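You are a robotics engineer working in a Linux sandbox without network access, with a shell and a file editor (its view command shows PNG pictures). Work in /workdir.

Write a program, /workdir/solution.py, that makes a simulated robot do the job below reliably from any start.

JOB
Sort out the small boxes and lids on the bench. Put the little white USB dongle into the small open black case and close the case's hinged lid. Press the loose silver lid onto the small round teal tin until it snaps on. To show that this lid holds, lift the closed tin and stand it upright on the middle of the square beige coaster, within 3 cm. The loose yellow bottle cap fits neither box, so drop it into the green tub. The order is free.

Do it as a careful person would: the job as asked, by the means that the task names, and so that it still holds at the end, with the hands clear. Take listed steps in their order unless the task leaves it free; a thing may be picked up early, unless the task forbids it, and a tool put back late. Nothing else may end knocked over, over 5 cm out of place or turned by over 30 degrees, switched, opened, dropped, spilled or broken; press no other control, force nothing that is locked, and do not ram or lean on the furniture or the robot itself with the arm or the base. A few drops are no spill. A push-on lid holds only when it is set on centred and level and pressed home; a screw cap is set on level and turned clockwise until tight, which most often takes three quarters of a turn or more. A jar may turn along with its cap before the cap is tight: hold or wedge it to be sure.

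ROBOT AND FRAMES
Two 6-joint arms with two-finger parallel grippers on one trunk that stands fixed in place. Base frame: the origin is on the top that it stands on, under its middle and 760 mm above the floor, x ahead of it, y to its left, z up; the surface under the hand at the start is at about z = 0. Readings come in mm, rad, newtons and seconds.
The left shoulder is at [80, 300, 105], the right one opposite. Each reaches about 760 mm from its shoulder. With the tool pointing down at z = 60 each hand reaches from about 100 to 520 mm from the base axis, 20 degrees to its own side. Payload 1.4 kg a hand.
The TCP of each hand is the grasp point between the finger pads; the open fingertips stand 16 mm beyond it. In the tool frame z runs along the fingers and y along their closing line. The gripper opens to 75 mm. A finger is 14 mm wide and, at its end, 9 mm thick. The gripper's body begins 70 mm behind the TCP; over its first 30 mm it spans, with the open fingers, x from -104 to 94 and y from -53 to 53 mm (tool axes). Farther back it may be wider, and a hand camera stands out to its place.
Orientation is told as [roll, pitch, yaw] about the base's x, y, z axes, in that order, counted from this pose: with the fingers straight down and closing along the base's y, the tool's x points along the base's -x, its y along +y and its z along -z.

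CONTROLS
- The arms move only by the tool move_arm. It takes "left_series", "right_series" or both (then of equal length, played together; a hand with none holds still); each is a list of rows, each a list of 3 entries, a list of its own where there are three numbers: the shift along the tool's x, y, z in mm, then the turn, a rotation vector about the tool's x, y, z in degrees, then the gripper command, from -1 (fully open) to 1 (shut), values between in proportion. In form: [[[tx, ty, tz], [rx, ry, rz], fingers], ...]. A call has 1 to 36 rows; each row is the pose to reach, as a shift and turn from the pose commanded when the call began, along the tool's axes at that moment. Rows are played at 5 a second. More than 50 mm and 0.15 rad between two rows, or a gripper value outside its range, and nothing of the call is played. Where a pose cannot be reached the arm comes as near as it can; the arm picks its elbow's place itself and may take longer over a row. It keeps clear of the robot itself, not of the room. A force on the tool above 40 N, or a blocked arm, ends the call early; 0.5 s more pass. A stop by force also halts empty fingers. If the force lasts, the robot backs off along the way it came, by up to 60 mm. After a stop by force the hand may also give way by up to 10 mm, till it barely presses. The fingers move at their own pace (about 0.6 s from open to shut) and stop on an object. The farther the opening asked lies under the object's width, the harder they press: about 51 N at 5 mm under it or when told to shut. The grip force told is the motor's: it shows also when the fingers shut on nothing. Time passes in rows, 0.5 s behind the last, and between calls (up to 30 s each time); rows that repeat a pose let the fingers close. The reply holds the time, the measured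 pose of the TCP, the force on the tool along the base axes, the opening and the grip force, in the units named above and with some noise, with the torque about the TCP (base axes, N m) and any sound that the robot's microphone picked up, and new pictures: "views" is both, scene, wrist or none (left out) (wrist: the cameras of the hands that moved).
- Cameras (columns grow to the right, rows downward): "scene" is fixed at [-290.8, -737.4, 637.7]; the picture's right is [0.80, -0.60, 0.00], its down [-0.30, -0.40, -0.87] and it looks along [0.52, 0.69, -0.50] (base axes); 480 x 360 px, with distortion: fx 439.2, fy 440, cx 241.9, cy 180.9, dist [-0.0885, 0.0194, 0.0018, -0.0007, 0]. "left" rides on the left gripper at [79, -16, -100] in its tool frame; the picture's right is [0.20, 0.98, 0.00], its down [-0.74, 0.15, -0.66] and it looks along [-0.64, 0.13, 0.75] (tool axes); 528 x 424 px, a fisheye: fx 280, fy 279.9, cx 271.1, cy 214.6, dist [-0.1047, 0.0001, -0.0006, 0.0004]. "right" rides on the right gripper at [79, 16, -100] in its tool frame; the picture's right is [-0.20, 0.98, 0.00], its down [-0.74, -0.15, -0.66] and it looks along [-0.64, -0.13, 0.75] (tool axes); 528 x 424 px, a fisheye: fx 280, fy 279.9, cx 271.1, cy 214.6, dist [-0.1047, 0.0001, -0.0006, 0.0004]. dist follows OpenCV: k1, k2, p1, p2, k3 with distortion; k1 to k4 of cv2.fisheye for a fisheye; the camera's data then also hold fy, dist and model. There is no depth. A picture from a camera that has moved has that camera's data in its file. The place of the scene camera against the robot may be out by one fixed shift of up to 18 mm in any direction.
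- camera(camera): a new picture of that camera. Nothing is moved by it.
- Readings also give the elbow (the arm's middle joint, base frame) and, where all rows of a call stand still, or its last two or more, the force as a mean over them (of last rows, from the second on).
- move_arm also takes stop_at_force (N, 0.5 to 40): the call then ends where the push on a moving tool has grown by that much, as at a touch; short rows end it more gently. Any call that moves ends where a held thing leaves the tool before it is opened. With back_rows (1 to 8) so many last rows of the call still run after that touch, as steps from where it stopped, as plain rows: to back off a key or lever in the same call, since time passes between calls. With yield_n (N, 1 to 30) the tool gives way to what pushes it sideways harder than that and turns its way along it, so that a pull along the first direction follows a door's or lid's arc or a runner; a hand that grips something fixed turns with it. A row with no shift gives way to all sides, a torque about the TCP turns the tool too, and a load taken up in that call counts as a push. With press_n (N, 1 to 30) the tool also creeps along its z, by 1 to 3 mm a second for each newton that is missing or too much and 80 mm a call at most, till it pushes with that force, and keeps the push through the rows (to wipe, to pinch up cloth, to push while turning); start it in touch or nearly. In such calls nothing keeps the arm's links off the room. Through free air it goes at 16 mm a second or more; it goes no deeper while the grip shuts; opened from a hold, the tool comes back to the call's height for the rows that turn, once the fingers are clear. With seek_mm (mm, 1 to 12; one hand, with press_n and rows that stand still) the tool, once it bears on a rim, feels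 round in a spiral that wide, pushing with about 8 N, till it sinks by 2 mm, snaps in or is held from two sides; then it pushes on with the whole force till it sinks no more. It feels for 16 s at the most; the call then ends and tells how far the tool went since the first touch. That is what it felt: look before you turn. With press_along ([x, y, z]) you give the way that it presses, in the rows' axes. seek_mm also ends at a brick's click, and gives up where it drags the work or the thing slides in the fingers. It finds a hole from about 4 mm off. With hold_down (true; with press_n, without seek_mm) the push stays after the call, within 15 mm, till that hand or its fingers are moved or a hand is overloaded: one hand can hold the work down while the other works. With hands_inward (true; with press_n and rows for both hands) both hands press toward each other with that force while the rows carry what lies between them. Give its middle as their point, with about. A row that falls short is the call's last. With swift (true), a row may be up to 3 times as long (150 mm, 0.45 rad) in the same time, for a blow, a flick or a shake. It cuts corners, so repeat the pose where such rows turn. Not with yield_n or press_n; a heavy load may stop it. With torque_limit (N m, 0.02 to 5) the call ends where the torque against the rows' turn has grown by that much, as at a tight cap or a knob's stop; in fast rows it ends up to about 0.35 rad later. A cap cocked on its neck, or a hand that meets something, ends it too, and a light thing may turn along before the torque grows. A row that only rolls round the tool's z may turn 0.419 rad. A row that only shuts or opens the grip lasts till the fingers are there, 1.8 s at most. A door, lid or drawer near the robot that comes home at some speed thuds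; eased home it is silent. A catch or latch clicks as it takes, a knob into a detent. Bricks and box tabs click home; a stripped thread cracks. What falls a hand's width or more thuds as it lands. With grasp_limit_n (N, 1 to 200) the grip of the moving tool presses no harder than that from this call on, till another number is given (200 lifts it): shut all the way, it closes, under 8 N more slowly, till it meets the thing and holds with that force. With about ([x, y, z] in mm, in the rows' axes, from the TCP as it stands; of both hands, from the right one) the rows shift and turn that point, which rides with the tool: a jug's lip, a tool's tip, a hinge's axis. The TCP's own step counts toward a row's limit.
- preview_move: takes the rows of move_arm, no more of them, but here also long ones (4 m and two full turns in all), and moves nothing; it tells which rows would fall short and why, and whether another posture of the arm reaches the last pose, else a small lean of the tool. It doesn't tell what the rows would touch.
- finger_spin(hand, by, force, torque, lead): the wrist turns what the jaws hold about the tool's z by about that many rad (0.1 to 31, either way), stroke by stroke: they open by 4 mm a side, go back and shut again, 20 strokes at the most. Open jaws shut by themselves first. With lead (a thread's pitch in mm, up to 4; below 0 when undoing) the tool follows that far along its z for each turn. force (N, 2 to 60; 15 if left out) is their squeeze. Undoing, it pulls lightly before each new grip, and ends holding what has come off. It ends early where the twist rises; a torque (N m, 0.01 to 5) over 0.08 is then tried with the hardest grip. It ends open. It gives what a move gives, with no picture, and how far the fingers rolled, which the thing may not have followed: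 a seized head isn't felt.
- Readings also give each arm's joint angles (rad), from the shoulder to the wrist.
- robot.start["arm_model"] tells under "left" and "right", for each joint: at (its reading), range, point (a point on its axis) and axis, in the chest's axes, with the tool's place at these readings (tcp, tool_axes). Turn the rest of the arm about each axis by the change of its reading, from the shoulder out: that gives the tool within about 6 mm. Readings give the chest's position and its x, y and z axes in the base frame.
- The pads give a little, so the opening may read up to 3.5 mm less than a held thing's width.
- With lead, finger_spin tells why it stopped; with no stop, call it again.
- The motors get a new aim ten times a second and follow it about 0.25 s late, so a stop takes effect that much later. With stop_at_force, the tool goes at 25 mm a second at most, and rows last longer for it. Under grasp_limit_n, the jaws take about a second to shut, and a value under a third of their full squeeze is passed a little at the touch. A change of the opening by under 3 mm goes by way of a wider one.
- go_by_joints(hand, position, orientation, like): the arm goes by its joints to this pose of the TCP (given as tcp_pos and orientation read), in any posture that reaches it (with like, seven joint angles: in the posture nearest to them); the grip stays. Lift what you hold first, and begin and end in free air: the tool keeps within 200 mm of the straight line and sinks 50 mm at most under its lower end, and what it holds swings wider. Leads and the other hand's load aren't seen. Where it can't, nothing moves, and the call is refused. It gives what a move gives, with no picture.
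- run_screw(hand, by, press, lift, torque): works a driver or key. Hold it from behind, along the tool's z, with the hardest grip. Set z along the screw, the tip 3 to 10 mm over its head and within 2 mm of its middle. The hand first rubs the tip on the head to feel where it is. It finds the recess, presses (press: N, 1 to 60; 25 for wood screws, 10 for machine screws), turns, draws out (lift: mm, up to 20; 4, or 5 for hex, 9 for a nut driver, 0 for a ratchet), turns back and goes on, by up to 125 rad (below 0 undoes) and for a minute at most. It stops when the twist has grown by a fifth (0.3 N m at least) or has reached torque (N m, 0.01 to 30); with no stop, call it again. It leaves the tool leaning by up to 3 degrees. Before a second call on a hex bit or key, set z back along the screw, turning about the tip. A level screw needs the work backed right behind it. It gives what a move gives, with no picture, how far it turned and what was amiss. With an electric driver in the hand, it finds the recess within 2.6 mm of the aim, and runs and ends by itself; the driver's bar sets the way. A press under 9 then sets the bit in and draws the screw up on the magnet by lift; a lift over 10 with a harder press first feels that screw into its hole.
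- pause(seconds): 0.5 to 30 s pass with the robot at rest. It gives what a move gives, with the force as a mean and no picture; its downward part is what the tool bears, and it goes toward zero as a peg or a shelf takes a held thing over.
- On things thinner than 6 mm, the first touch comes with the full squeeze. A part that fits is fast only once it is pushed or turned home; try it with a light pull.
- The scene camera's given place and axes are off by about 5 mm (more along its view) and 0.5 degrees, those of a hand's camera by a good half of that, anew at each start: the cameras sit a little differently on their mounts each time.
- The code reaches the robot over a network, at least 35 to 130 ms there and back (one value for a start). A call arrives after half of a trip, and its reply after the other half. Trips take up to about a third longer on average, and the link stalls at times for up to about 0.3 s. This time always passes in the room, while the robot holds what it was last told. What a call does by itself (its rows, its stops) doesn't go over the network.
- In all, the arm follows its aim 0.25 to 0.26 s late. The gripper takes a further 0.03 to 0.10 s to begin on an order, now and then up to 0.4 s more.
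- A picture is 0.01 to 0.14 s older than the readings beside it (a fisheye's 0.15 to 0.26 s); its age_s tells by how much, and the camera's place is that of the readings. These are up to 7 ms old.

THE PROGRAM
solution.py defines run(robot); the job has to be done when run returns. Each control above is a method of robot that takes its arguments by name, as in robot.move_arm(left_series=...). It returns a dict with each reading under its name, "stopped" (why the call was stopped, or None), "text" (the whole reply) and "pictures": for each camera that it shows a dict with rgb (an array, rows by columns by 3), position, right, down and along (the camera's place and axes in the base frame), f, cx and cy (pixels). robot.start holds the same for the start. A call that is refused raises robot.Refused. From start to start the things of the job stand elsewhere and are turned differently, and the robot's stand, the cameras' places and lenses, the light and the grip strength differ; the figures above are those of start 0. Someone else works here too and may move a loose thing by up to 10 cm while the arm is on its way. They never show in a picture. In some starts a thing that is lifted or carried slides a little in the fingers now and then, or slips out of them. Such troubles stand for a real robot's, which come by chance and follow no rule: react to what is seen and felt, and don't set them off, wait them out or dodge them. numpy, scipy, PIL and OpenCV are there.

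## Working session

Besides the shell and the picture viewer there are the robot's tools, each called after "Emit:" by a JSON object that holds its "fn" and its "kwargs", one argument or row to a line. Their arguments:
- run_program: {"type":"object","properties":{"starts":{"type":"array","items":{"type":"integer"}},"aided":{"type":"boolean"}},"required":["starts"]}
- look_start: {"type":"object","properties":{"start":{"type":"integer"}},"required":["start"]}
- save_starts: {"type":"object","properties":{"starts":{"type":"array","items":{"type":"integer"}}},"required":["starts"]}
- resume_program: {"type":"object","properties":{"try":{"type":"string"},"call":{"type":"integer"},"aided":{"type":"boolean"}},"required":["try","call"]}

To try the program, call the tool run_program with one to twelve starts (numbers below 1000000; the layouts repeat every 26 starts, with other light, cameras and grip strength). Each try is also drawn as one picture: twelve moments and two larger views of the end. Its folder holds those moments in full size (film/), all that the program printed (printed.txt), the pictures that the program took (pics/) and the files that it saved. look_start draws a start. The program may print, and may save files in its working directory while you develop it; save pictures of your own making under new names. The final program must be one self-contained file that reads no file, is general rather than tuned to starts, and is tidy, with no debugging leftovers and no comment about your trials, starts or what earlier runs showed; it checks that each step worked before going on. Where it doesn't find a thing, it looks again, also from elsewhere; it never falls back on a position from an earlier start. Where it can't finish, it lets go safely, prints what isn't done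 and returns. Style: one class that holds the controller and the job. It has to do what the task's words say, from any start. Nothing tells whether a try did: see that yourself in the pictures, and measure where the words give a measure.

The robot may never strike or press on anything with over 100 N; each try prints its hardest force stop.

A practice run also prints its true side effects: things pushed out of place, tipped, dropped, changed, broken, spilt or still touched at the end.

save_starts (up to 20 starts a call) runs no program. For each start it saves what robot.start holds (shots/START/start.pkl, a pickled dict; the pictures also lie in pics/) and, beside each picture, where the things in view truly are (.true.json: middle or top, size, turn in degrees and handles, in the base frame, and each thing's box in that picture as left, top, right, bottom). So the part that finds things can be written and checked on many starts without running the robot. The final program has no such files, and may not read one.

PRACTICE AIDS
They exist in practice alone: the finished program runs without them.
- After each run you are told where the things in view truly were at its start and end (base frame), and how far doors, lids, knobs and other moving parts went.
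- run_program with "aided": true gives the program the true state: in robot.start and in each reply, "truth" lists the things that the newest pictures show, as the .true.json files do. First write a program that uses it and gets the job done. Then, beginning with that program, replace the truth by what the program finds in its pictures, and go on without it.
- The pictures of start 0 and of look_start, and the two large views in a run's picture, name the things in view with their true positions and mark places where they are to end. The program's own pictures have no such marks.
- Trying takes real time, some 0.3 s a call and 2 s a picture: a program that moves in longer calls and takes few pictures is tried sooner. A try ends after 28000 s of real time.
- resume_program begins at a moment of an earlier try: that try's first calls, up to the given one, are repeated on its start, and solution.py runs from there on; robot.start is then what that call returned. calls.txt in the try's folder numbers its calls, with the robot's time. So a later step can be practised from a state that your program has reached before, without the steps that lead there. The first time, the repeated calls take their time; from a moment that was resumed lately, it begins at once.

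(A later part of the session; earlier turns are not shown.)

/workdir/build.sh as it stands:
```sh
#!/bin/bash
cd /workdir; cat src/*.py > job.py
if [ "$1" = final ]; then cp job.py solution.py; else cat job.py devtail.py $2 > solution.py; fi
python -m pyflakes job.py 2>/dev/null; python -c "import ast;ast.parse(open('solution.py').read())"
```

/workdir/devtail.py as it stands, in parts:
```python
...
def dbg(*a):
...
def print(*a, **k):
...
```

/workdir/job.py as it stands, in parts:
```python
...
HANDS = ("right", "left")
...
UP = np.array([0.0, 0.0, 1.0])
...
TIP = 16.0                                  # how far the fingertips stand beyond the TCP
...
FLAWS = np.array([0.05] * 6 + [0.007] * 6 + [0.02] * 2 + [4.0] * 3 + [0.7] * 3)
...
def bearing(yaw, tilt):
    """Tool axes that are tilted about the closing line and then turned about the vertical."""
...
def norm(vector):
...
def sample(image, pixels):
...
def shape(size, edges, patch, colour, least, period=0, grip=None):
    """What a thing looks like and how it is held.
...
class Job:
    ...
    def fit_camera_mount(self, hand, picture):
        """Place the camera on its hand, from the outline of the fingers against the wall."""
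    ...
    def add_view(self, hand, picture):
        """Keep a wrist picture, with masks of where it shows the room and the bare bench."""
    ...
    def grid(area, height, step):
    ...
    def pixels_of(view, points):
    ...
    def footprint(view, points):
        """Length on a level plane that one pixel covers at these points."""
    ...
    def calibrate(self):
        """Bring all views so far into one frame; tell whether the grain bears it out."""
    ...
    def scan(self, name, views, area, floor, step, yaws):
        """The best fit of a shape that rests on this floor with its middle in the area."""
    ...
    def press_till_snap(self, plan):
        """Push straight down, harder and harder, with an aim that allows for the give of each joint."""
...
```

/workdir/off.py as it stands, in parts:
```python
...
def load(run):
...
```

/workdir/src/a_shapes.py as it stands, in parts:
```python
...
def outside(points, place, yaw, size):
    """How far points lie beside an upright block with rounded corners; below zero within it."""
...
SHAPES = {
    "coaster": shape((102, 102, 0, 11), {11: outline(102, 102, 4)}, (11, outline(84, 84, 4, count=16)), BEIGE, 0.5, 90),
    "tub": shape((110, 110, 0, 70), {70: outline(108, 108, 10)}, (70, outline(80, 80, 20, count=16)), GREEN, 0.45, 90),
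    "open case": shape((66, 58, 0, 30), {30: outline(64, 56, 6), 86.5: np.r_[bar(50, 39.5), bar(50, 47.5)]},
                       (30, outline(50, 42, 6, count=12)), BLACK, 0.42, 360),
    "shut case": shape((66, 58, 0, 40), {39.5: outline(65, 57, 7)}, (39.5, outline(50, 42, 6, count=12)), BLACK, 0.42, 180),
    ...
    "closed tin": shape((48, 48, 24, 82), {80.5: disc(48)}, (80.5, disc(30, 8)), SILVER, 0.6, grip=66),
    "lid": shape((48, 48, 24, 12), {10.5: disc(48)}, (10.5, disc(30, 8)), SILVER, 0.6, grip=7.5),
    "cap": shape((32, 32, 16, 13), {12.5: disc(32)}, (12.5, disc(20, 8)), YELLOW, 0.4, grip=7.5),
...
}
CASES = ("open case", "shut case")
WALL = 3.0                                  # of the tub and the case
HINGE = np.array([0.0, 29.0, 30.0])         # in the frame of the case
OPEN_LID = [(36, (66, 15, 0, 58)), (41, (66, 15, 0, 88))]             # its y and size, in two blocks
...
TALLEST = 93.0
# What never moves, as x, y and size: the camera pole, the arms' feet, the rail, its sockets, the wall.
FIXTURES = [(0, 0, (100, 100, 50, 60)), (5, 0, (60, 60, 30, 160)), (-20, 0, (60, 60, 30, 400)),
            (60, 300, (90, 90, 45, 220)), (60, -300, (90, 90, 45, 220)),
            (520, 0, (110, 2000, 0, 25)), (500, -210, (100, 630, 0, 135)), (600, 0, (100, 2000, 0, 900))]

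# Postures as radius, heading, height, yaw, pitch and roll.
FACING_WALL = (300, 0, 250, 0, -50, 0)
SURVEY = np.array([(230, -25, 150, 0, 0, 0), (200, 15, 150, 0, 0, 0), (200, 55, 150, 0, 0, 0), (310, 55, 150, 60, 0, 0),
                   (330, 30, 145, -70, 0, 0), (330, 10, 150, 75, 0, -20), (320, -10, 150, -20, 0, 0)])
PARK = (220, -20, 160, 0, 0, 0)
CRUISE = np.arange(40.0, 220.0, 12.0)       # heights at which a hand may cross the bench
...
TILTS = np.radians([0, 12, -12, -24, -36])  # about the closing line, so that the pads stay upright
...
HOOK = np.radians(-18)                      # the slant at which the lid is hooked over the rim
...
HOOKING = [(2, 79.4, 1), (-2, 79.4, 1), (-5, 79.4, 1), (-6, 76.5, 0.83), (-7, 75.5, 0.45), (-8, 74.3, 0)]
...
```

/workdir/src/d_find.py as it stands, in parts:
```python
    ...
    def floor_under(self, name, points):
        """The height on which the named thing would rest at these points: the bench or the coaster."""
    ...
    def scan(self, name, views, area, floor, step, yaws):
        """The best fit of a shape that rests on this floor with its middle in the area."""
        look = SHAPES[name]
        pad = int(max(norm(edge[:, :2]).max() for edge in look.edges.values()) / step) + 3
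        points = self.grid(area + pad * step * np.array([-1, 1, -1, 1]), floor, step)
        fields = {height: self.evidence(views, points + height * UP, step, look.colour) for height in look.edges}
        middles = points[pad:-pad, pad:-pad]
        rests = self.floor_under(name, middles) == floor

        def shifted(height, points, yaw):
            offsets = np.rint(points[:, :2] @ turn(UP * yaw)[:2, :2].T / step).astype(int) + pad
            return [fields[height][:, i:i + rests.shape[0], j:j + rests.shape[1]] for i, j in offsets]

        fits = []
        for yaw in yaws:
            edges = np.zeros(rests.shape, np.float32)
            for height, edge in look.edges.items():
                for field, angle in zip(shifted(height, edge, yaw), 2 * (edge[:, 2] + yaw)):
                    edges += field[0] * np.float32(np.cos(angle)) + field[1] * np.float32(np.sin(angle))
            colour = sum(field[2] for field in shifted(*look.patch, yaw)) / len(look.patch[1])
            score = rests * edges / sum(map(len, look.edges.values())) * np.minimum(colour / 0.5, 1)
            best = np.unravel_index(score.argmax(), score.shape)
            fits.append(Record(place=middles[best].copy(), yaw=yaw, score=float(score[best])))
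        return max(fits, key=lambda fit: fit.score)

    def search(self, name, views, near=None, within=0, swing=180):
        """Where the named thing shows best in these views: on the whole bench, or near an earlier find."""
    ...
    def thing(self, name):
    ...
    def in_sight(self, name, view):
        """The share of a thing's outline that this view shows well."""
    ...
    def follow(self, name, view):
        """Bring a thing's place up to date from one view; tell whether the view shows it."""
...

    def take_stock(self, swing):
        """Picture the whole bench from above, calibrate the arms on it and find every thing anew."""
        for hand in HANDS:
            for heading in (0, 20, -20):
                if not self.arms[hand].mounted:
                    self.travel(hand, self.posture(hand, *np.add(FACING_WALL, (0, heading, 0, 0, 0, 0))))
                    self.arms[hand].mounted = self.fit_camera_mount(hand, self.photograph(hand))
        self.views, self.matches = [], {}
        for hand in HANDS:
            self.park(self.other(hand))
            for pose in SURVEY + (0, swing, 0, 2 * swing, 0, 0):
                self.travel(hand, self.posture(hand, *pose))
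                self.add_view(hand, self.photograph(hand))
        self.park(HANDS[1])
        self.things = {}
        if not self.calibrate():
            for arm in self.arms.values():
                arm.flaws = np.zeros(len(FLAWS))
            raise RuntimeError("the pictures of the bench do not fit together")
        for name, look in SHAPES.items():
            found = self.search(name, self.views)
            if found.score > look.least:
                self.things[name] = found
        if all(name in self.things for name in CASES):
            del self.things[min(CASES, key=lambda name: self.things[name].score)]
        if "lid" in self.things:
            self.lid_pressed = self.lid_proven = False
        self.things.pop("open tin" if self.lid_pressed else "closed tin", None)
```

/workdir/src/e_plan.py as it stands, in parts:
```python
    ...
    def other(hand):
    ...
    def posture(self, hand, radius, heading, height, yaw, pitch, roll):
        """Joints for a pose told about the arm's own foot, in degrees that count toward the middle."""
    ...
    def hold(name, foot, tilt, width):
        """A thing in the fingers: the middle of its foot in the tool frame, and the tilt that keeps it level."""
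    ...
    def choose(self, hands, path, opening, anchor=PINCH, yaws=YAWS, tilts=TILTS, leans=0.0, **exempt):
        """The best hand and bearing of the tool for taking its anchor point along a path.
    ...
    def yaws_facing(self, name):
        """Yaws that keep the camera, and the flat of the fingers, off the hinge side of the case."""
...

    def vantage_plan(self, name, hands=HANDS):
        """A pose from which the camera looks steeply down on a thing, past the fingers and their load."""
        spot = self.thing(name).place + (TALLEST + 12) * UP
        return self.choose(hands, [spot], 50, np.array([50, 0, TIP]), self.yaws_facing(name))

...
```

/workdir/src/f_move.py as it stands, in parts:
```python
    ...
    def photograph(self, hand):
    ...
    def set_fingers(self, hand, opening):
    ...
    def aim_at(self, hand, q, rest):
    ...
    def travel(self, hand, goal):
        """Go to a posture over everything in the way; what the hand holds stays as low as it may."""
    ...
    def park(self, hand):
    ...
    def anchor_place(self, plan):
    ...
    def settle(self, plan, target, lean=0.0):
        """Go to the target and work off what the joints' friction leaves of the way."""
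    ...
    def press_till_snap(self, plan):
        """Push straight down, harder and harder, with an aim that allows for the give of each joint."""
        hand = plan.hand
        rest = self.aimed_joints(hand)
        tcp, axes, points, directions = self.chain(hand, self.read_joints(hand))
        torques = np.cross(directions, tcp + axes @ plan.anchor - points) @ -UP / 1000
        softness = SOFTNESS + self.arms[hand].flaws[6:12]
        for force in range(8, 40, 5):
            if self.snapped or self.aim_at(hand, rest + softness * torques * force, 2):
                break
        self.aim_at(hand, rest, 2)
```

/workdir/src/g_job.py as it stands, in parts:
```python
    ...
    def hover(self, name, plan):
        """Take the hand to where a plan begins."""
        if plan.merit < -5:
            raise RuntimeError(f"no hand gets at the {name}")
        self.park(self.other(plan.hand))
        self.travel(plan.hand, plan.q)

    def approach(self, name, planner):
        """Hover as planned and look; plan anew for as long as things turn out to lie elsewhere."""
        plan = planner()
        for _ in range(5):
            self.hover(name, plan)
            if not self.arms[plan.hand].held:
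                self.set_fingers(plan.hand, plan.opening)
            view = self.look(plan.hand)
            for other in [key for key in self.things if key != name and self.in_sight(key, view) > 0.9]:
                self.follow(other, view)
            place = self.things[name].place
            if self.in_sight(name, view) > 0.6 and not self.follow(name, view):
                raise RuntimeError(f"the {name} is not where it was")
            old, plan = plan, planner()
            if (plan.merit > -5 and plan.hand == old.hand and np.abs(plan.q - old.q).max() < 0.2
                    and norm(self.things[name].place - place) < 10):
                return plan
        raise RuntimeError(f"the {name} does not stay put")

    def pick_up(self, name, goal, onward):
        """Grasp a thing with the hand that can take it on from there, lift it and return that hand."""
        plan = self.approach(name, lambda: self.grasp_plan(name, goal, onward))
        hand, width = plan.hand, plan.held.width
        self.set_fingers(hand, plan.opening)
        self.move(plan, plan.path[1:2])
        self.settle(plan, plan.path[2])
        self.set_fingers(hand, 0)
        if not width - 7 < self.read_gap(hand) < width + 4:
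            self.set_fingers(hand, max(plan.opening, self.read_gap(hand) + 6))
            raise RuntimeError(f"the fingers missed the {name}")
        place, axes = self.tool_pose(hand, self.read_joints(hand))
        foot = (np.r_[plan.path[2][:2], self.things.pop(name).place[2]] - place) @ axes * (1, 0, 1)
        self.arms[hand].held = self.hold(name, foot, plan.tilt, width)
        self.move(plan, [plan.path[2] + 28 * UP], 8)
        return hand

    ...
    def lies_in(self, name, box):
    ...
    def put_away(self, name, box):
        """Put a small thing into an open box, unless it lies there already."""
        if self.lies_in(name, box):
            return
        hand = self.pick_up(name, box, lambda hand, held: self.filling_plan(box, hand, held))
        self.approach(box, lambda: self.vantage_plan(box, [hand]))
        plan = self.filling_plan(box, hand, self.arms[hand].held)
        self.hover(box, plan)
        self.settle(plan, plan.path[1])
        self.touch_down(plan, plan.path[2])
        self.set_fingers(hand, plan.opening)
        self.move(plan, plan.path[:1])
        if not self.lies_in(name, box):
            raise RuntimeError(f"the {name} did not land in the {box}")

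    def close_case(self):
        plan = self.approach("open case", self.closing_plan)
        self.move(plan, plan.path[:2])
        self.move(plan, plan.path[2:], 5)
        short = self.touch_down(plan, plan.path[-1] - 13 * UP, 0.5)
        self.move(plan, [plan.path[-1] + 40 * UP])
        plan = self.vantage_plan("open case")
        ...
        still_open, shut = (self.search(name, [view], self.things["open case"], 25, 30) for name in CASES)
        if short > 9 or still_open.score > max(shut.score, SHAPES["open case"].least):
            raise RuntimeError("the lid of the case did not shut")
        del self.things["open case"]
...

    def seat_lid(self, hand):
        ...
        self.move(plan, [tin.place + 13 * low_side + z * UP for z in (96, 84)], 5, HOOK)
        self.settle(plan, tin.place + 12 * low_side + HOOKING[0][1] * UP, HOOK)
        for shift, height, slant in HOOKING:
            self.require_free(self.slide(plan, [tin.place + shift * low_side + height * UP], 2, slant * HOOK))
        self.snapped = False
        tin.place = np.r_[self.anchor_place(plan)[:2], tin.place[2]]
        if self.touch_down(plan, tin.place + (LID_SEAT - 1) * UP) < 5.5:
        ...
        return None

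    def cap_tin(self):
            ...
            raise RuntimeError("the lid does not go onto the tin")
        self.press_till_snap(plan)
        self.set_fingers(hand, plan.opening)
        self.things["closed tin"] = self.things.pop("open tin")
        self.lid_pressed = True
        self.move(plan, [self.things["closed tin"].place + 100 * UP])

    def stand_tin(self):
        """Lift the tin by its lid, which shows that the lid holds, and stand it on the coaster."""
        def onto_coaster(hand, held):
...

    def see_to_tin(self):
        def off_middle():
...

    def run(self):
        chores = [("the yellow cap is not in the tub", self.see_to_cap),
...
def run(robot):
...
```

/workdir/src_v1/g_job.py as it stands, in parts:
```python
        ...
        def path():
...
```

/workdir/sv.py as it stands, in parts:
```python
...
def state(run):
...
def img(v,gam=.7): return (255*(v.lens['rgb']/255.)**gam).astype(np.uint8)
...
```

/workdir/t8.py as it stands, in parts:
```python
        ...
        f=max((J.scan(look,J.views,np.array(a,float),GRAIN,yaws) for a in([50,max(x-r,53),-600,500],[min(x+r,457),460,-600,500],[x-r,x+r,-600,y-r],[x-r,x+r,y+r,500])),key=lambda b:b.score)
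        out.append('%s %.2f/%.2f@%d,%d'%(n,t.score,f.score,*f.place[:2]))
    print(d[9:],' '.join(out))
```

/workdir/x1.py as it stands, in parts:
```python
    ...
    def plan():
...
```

```bash
cd /workdir && for r in 030_start101 030_start84 030_start89 030_start103; do grep -A8 "touch_down<seat_lid" runs/$r/debug.txt | cut -c1-170; echo; done
```

```text
107 t339 r touch_down<seat_lid n6 {'stop_at_force': 6} tcp [ 244.2 -187.8   86.7] z [-0.2 -0.1] F [-0.2 -0.7  0.3] gap 46.8  
      * touch_down 1.1 3.8s
108 t340 r press_till_snap<cap_tin n3  tcp [ 244.  -187.9   85.3] z [-0.3 -0.2] F [ 1.1  0.3 10.1] gap 46.8  
109 t341 r press_till_snap<cap_tin n3  tcp [ 243.6 -188.6   84.5] z [-0.1 -0.2] F [ 3.2  0.4 14.2] gap 46.8  {'heard': 'snap'}
110 t343 r press_till_snap<cap_tin n3  tcp [ 244.4 -188.1   85.6] z [ 0.  -0.1] F [-2.2 -1.9 -1.7] gap 46.8  
111 t345 r set_fingers<cap_tin n6  tcp [ 244.8 -188.2   85.6] z [ 0.  -0.3] F [-1.6 -1.8 -0.7] gap 63.1  
112 t346 r move<cap_tin n6  tcp [ 246.4 -187.1  116.2] z [ 0.2 -0.2] F [ 0.6  0.5 -1.3] gap 63.1  
113 t350 r travel<hover n4  tcp [ 245.7 -187.5  121.5] z [ 0.1 -0.2] F [ 0.5  0.9 -2.1] gap 63.1  
114 t351 r look<approach n2 {'views': 'wrist'} tcp [ 245.7 -187.5  121.5] z [ 0.1 -0.2] F [-1.3 -0.1 -1.5] gap 63.1  

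111 t345 r touch_down<seat_lid n6 {'stop_at_force': 6} tcp [139.4 -79.1  86.8] z [-0.1  0.4] F [ 1.5  1.3 -0.5] gap 47.1  
      * touch_down 0.9 3.2s
112 t346 r press_till_snap<cap_tin n3  tcp [139.8 -78.2  86.6] z [-0.1  0.3] F [-0.9 -3.1  3.9] gap 47.1  
113 t347 r press_till_snap<cap_tin n3  tcp [139.7 -78.3  86.3] z [-0.2 -0. ] F [-0.6 -3.1  6.7] gap 47.1  
114 t348 r press_till_snap<cap_tin n3  tcp [139.5 -78.4  84.9] z [-0.2 -0.3] F [ 0.1 -0.4  9. ] gap 47.1  {'heard': 'snap'}
115 t350 r press_till_snap<cap_tin n3  tcp [140.2 -78.4  85.7] z [-0.   0.2] F [-0.1  0.6  0.9] gap 47.1  
116 t352 r set_fingers<cap_tin n6  tcp [140.4 -78.1  85.7] z [-0.1  0.1] F [-0.9 -2.2 -1.3] gap 63.2  
117 t353 r move<cap_tin n6  tcp [140.4 -76.8 115.3] z [-0.   0.2] F [-0.6 -0.6 -0.4] gap 63.2  
118 t360 r travel<park n18  tcp [ 266.8 -377.1  159.3] z [0.2 0.1] F [ 2.9 -0.9  1.4] gap 63.2  

151 t539 r touch_down<seat_lid n6 {'stop_at_force': 6} tcp [ 158.3 -213.8   87.2] z [ 0.2 -0.4] F [-0.3  0.6  4.5] gap 46.7  
      * touch_down 1.0 4.4s
152 t540 r press_till_snap<cap_tin n3  tcp [ 158.  -214.4   85.8] z [ 0.1 -0.1] F [0.2 0.8 5.7] gap 46.7  {'heard': 'snap'}
153 t542 r press_till_snap<cap_tin n3  tcp [ 157.8 -213.6   86.8] z [0.2 0. ] F [ 0.5  0.4 -1.1] gap 46.7  
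154 t544 r set_fingers<cap_tin n6  tcp [ 158.3 -213.5   86.4] z [0.1 0. ] F [-1.  -0.4 -0.4] gap 63.2  
155 t546 r move<cap_tin n6  tcp [ 159.5 -213.   116.8] z [0.4 0.1] F [-0.4  0.2 -1.6] gap 63.2  
156 t550 r travel<hover n4  tcp [ 157.7 -213.2  121.6] z [0.3 0.1] F [ 0.5 -0.9 -1.3] gap 63.2  
157 t552 r look<approach n2 {'views': 'wrist'} tcp [ 157.7 -213.2  121.6] z [0.3 0.1] F [ 0.7  0.2 -0.7] gap 63.2  
      * look view 17 matches 108 play [-0.05, 0.08, 0.01, -0.05, 0.06, 0.02] 3.6s

108 t339 r touch_down<seat_lid n6 {'stop_at_force': 6} tcp [175.   94.3  88.8] z [ 0.7 -0.2] F [1.5 1.  1.2] gap 47.1  
      * touch_down 2.2 3.6s
109 t340 r press_till_snap<cap_tin n3  tcp [175.   93.9  86. ] z [ 0.2 -0.3] F [-1.  -3.4  6.1] gap 47.1  
110 t341 r press_till_snap<cap_tin n3  tcp [174.8  93.6  85.3] z [-0. -0.] F [ 1.1  2.3 14.3] gap 47.1  {'heard': 'snap'}
111 t343 r press_till_snap<cap_tin n3  tcp [173.3  94.6  87. ] z [-0.1  0.2] F [ 0.2 -0.6 -0.4] gap 47.1  
112 t344 r set_fingers<cap_tin n6  tcp [174.4  95.3  88.9] z [0.3 0.4] F [0.5 0.7 0.9] gap 62.7  
113 t346 r move<cap_tin n6  tcp [174.9  95.7 118. ] z [0.3 0.4] F [-1.6 -3.3 -1.9] gap 62.7  
114 t354 r travel<park n18  tcp [ 267.2 -375.4  158.2] z [ 0.3 -0.1] F [ 2.2 -1.3  1.7] gap 62.7  
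115 t358 l travel<hover n16  tcp [173.8  92.7 123.8] z [-0.   0.1] F [ 0.8 -0.7  0.7] gap 0.0  
```

```bash
cd /workdir && cat > t24.py <<'E'
from sv import *
area=np.array([50.0, 460.0, -600.0, 500.0])
for r in sys.argv[1:]:
    J=state(r);V=J.views[:14];o=[]
    for n in ('lid','cap','dongle'):
        J.floor_under=lambda name,p:np.zeros(p.shape[:-1])
        yaws=np.radians(np.arange(0,360,12)) if n=='dongle' else [0]
        t=J.scan(n,V,area,0,1.5,yaws)
        J.floor_under=lambda name,p:1.*(norm((p-t.place)[...,:2])<45)
        f=J.scan(n,V,area,0,1.5,yaws)
        f=J.scan(n,V,np.repeat(f.place[:2],2)+4*np.array([-1,1,-1,1]),0,.4,f.yaw+np.radians([-4,0,4]))
        o.append('%s %.2f/%.2f@%d,%d'%(n,t.score,f.score,*f.place[:2]))
    print(r,' '.join(o),flush=True)
E
L=$(ls runs | grep -E '^(028|029|030)'); (python t24.py $(echo "$L" | head -15) > t24a.txt &) ; python t24.py $(echo "$L" | tail -15) > t24b.txt; sleep 15; cat t24a.txt t24b.txt
```

```text
028_start64 lid 0.98/0.46@64,-362 cap 0.95/0.00@324,-67 dongle 0.71/0.36@89,386
028_start65 lid 0.96/0.43@118,20 cap 0.92/0.00@313,35 dongle 0.77/0.45@76,397
028_start66 lid 0.97/0.45@143,16 cap 0.92/0.00@251,76 dongle 0.77/0.39@98,388
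028_start67 lid 0.97/0.45@170,-88 cap 0.93/0.00@298,-106 dongle 0.75/0.41@66,-384
028_start68 lid 0.97/0.42@189,-113 cap 0.86/0.00@224,154 dongle 0.68/0.53@56,399
028_start69 lid 0.95/0.47@146,-149 cap 0.90/-0.00@45,-604 dongle 0.74/0.59@66,398
028_start70 lid 0.96/0.44@70,-364 cap 0.92/0.00@45,-604 dongle 0.76/0.46@70,397
028_start71 lid 0.96/0.52@165,-170 cap 0.92/0.01@419,-20 dongle 0.75/0.40@78,385
029_start72 lid 0.98/0.49@88,362 cap 0.95/-0.00@45,-604 dongle 0.74/0.38@85,-385
029_start73 lid 0.97/0.43@82,-362 cap 0.91/0.00@45,-604 dongle 0.60/0.44@92,-380
029_start74 lid 0.97/0.48@199,-157 cap 0.94/0.00@302,58 dongle 0.76/0.43@74,-381
029_start75 lid 0.98/0.42@72,-362 cap 0.88/0.00@332,-13 dongle 0.79/0.43@50,200
029_start76 lid 0.93/0.41@66,-360 cap 0.87/0.01@238,33 dongle 0.72/0.41@75,-382
029_start77 lid 0.97/0.43@67,-366 cap 0.95/0.00@332,94 dongle 0.79/0.38@76,-385
029_start78 lid 0.98/0.43@69,-364 cap 0.94/0.00@294,-24 dongle 0.75/0.49@64,396
029_start79 lid 0.97/0.49@162,-146 cap 0.95/0.00@295,11 dongle 0.67/0.36@75,-382
029_start80 lid 0.96/0.43@53,-356 cap 0.96/0.00@218,-9 dongle 0.63/0.40@102,327
029_start81 lid 0.97/0.42@79,-363 cap 0.92/0.00@210,120 dongle 0.70/0.48@67,397
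029_start82 lid 0.98/0.46@75,-362 cap 0.88/0.00@203,44 dongle 0.75/0.42@61,385
029_start83 lid 0.98/0.48@252,77 cap 0.91/0.01@345,46 dongle 0.74/0.53@52,395
030_start101 lid 0.97/0.45@75,-364 cap 0.92/0.00@45,-604 dongle 0.76/0.38@81,-381
030_start102 lid 0.93/0.42@246,-190 cap 0.89/0.00@301,78 dongle 0.74/0.41@74,-382
030_start103 lid 0.95/0.46@67,-365 cap 0.92/0.02@140,-567 dongle 0.78/0.39@76,-386
030_start84 lid 0.97/0.43@61,-362 cap 0.94/0.00@45,-604 dongle 0.79/0.50@82,398
030_start85 lid 0.98/0.42@64,-359 cap 0.94/0.00@348,-23 dongle 0.69/0.44@74,-380
030_start86 lid 0.97/0.45@68,-362 cap 0.90/0.02@280,144 dongle 0.76/0.43@81,-545
030_start87 lid 0.97/0.57@227,-124 cap 0.91/0.03@390,-6 dongle 0.68/0.45@60,397
030_start88 lid 0.96/0.43@185,-126 cap 0.91/0.00@296,-11 dongle 0.70/0.40@90,-382
030_start89 lid 0.97/0.55@148,-204 cap 0.91/0.01@336,-68 dongle 0.70/0.41@64,-383
030_start98 lid 0.96/0.52@90,363 cap 0.93/0.00@361,60 dongle 0.73/0.43@85,-384
```

```bash
cd /workdir && cat > t25.py <<'E'
from sv import *
ims=[]
for r in ('028_start69','030_start87'):
    J=state(r);V=J.views[:14]
    pts=J.grid((-60,200,-560,560),7,0.8);acc=0;w=1e-6
    for v in V:
        px=J.pixels_of(v,pts);k=sample(v.clear,px)/J.footprint(v,pts)**4
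        acc=acc+sample(img(v).astype(np.float32),px)*k[...,None];w=w+k
    im=(acc/w[...,None]).astype(np.uint8).copy()
    for y in range(-500,501,100): cv2.line(im,(int((y+560)/.8),0),(int((y+560)/.8),400),(255,255,0),1);cv2.putText(im,str(y),(int((y+560)/.8)+2,320),0,.5,(255,255,0))
    for x in (0,100): cv2.line(im,(0,int((x+60)/.8)),(1400,int((x+60)/.8)),(255,255,0),1)
    ims.append(im)
cv2.imwrite('v/a.png',np.vstack(ims)[...,::-1])
E
python t25.py
```

```text
(no output)
```

View /workdir/v/a.png

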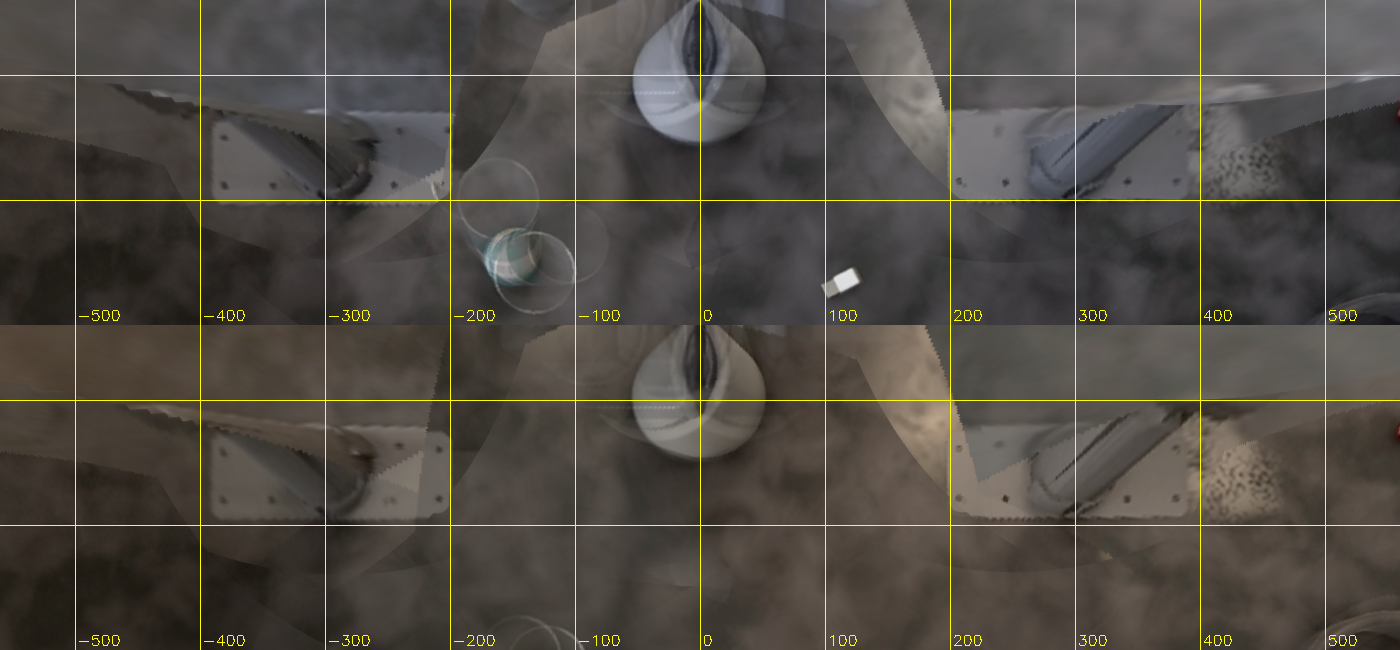

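```bash
cd /workdir && cp -r src src_v2 && python - <<'E'
def sub(f,a,b):
    s=open('src/'+f).read();assert s.count(a)==1,(f,a,s.count(a));open('src/'+f,'w').write(s.replace(a,b))
sub('a_shapes.py','''SILVER, 0.6, grip=7.5)''','''SILVER, 0.72, grip=7.5)''')
sub('a_shapes.py','''CASES = ("open case", "shut case")
''','''CASES = ("open case", "shut case")
SMALL = {"lid", "cap", "dongle"}
''')
sub('a_shapes.py','''# What never moves, as x, y and size: the camera pole, the arms' feet, the rail, its sockets, the wall.
''','''# What never moves, as x, y and size: the camera pole, the arms' feet and plates, the rail, its sockets, the wall.
''')
sub('a_shapes.py','''(60, -300, (90, 90, 45, 220)),
''','''(60, -300, (90, 90, 45, 220)),
            (62, 300, (84, 214, 0, 20)), (62, -300, (84, 214, 0, 20)),
''')
sub('a_shapes.py','''SURVEY = np.array([(230, -25, 150, 0, 0, 0), (200, 15, 150, 0, 0, 0), (200, 55, 150, 0, 0, 0), (310, 55, 150, 60, 0, 0),
                   (330, 30, 145, -70, 0, 0), (330, 10, 150, 75, 0, -20), (320, -10, 150, -20, 0, 0)])''',
'''SURVEY = np.array([(230, -25, 150, 0, 0, 0), (200, 15, 150, 0, 0, 0), (200, 55, 150, 0, 0, 0),
                   (260, 50, 150, 0, 0, 0), (310, 55, 150, 60, 0, 0), (330, 30, 145, -70, 0, 0),
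                   (330, 10, 150, 75, 0, -20), (320, -10, 150, -20, 0, 0)])''')
sub('b_kin.py','''        self.things = {}
''','''        self.things = {}
        self.lifted = set()
''')
sub('d_find.py','''        rests = self.floor_under(name, middles) == floor
''','''        rests = self.floor_under(name, middles) == floor
        for x, y, size in FIXTURES:
            rests &= outside(middles, (x, y, 0), 0.0, size) > 0
''')
s=open('src/d_find.py').read()
i=s.index('    def take_stock')
s=s[:i]+'''    def mount_cameras(self):
        for hand, heading in product(HANDS, (0, 20, -20)):
            if not self.arms[hand].mounted:
                self.travel(hand, self.posture(hand, *np.add(FACING_WALL, (0, heading, 0, 0, 0, 0))))
                self.arms[hand].mounted = self.fit_camera_mount(hand, self.photograph(hand))

    def survey(self, swing):
        """Picture the whole bench from above, with all postures swung by an angle, and calibrate on it."""
        for hand in HANDS:
            self.park(self.other(hand))
            for pose in SURVEY + (0, swing, 0, 2 * swing, 0, 0):
                self.travel(hand, self.posture(hand, *pose))
                self.add_view(hand, self.photograph(hand))
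        self.park(HANDS[1])
        if not self.calibrate():
            for arm in self.arms.values():
                arm.flaws = np.zeros(len(FLAWS))
            raise RuntimeError("the pictures of the bench do not fit together")

    def find_things(self):
        """Search all views for every thing; what has been done to the boxes tells their look-alikes apart."""
        self.things = {}
        for name, look in SHAPES.items():
            found = self.search(name, self.views)
            if found.score > look.least:
                self.things[name] = found
        if not self.dongle_stowed:
            self.things.pop("shut case", None)
        if all(name in self.things for name in CASES):
            del self.things[min(CASES, key=lambda name: self.things[name].score)]
        if "lid" in self.things:
            self.lid_pressed = self.lid_proven = False
        self.things.pop("open tin" if self.lid_pressed else "closed tin", None)

    def take_stock(self, swing):
        """Map the bench anew, and look again from elsewhere if the coaster or one of the three boxes is missing."""
        self.mount_cameras()
        self.views, self.matches, self.things = [], {}, {}
        for more in (0, -11 if swing > 0 else 11):
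            self.survey(swing + more)
            self.find_things()
            if len(self.things.keys() - SMALL) == 4:
                break

'''
open('src/d_find.py','w').write(s)
sub('e_plan.py','''    def vantage_plan(self, name, hands=HANDS):
        """A pose from which the camera looks steeply down on a thing, past the fingers and their load."""
        spot = self.thing(name).place + (TALLEST + 12) * UP
        return self.choose(hands, [spot], 50, np.array([50, 0, TIP]), self.yaws_facing(name))''',
'''    def vantage_plan(self, name, hands=HANDS, aside=50):
        """A pose from which the camera looks steeply down on a thing, past the fingers and their load."""
        spot = self.thing(name).place + (TALLEST + 12) * UP
        return self.choose(hands, [spot], 50, np.array([aside, 0, TIP]), self.yaws_facing(name))''')
sub('f_move.py','''            if self.snapped or self.aim_at(hand, rest + softness * torques * force, 2):
                break
''','''            if self.aim_at(hand, rest + softness * torques * force, 2) or self.snapped:
                break
            if self.anchor_place(plan)[2] < plan.path[-1][2] - 7:
                raise RuntimeError("nothing bears the lid")
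''')
sub('g_job.py','''        """Take the hand to where a plan begins."""
        if plan.merit < -5:
            raise RuntimeError(f"no hand gets at the {name}")
        self.park(self.other(plan.hand))
        self.travel(plan.hand, plan.q)
''','''        """Take the hand to where a plan begins, and set its fingers if they are empty."""
        if plan.merit < -5:
            raise RuntimeError(f"no hand gets at the {name}")
        self.park(self.other(plan.hand))
        self.travel(plan.hand, plan.q)
        if not self.arms[plan.hand].held:
            self.set_fingers(plan.hand, plan.opening)
''')
sub('g_job.py','''        for _ in range(5):
            self.hover(name, plan)
            if not self.arms[plan.hand].held:
                self.set_fingers(plan.hand, plan.opening)
''','''        for attempt in range(5):
            self.hover(name, plan)
''')
sub('g_job.py','''            if (plan.merit > -5 and plan.hand == old.hand and np.abs(plan.q - old.q).max() < 0.2
                    and norm(self.things[name].place - place) < 10):
                return plan
''','''            if plan.merit < -5 or norm(self.things[name].place - place) > 10:
                continue
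            if plan.hand == old.hand and np.abs(plan.q - old.q).max() < 0.2:
                return plan
            if attempt >= 2:                # plans of like merit may take turns without end
                self.hover(name, plan)
                return plan
''')
sub('g_job.py','''        self.arms[hand].held = self.hold(name, foot, plan.tilt, width)
''','''        self.arms[hand].held = self.hold(name, foot, plan.tilt, width)
        self.lifted.add(name)
''')
sub('g_job.py','''        """Put a small thing into an open box, unless it lies there already."""
        if self.lies_in(name, box):
''','''        """Put a small thing into an open box, unless an earlier attempt has left it there."""
        if self.lies_in(name, box) and name in self.lifted:
''')
sub('g_job.py','''        if short > 9 or still_open.score > max(shut.score, SHAPES["open case"].least):
''','''        if short > 9 or shut.score < max(still_open.score, SHAPES["shut case"].least):
''')
sub('g_job.py','''        self.settle(plan, tin.place + 12 * low_side + HOOKING[0][1] * UP, HOOK)
''','''        self.settle(plan, tin.place + 12 * low_side + HOOKING[0][1] * UP, HOOK)
        self.snapped = False
''')
sub('g_job.py','''slant * HOOK))
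        self.snapped = False
''','''slant * HOOK))
''')
s=open('src/g_job.py').read()
a=s.index('    def see_to_tin');b=s.index('    def run(self)')
s=s[:a]+'''    def tin_is_centred(self):
        return norm((self.thing("closed tin").place - self.thing("coaster").place)[:2]) < 20

    def see_to_tin(self):
        if "closed tin" not in self.things:
            self.cap_tin()
        if not (self.lid_proven and self.tin_is_centred()):
            self.stand_tin()
            self.approach("closed tin", lambda: self.vantage_plan("closed tin", aside=28))
            if not (self.follow("coaster", self.views[-1]) and self.tin_is_centred()):
                raise RuntimeError("the tin is not on the middle of the coaster")

'''+s[b:]
open('src/g_job.py','w').write(s)
E
./build.sh dev; cat > t26.py <<'E'
from sv import *
J=state('030_start101');v0=J.views[-1];h=v0.hand
c=J.things['coaster'];t=J.things['closed tin']
for aside in (50,35,28,20):
  o=[]
  for tilt in TILTS:
    k=[]
    for yaw in np.radians([0,20,45]):
      ax=bearing(c.yaw+yaw,tilt);p=t.place+(TALLEST+12)*UP-ax@(aside,0,TIP);a=J.arms[h]
      v=Record(place=p+ax@a.eye,axes=ax@a.eye_axes,lens=v0.lens,clear=v0.clear)
      k.append((J.in_sight('coaster',v),J.in_sight('closed tin',v)))
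    o.append('%+.0f: %.2f %.2f'%(np.degrees(tilt),*np.min(k,0)))
  print(aside,' | '.join(o))
E
python t26.py
```

```text
50 +0: 0.90 1.00 | +12: 1.00 1.00 | -12: 0.69 1.00 | -24: 0.58 1.00 | -36: 0.48 1.00
35 +0: 1.00 1.00 | +12: 0.98 1.00 | -12: 0.81 1.00 | -24: 0.67 1.00 | -36: 0.56 1.00
28 +0: 1.00 1.00 | +12: 0.96 1.00 | -12: 0.90 1.00 | -24: 0.71 1.00 | -36: 0.60 1.00
20 +0: 1.00 1.00 | +12: 0.94 1.00 | -12: 0.95 1.00 | -24: 0.77 1.00 | -36: 0.65 1.00
```

```bash
cd /workdir && python - <<'E'
def sub(f,a,b):
    s=open('src/'+f).read();assert s.count(a)==1,(f,a,s.count(a));open('src/'+f,'w').write(s.replace(a,b))
sub('g_job.py','''        self.press_till_snap(plan)
        self.set_fingers(hand, plan.opening)
        self.things["closed tin"] = self.things.pop("open tin")
        self.lid_pressed = True
''','''        self.lid_pressed = True
        self.press_till_snap(plan)
        self.set_fingers(hand, plan.opening)
        self.things["closed tin"] = self.things.pop("open tin")
''')
E
cat > x10.py <<'E'

def EXPERIMENT(J):
    J.run()
    dbg('EXTRA SURVEY')
    J.take_stock(7)
    dbg('FOUND', {k: (v.place.round().tolist(), round(v.score, 2)) for k, v in J.things.items()}, J.lid_proven, J.tin_is_centred())
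E
./build.sh dev
```

```text
(no output)
```

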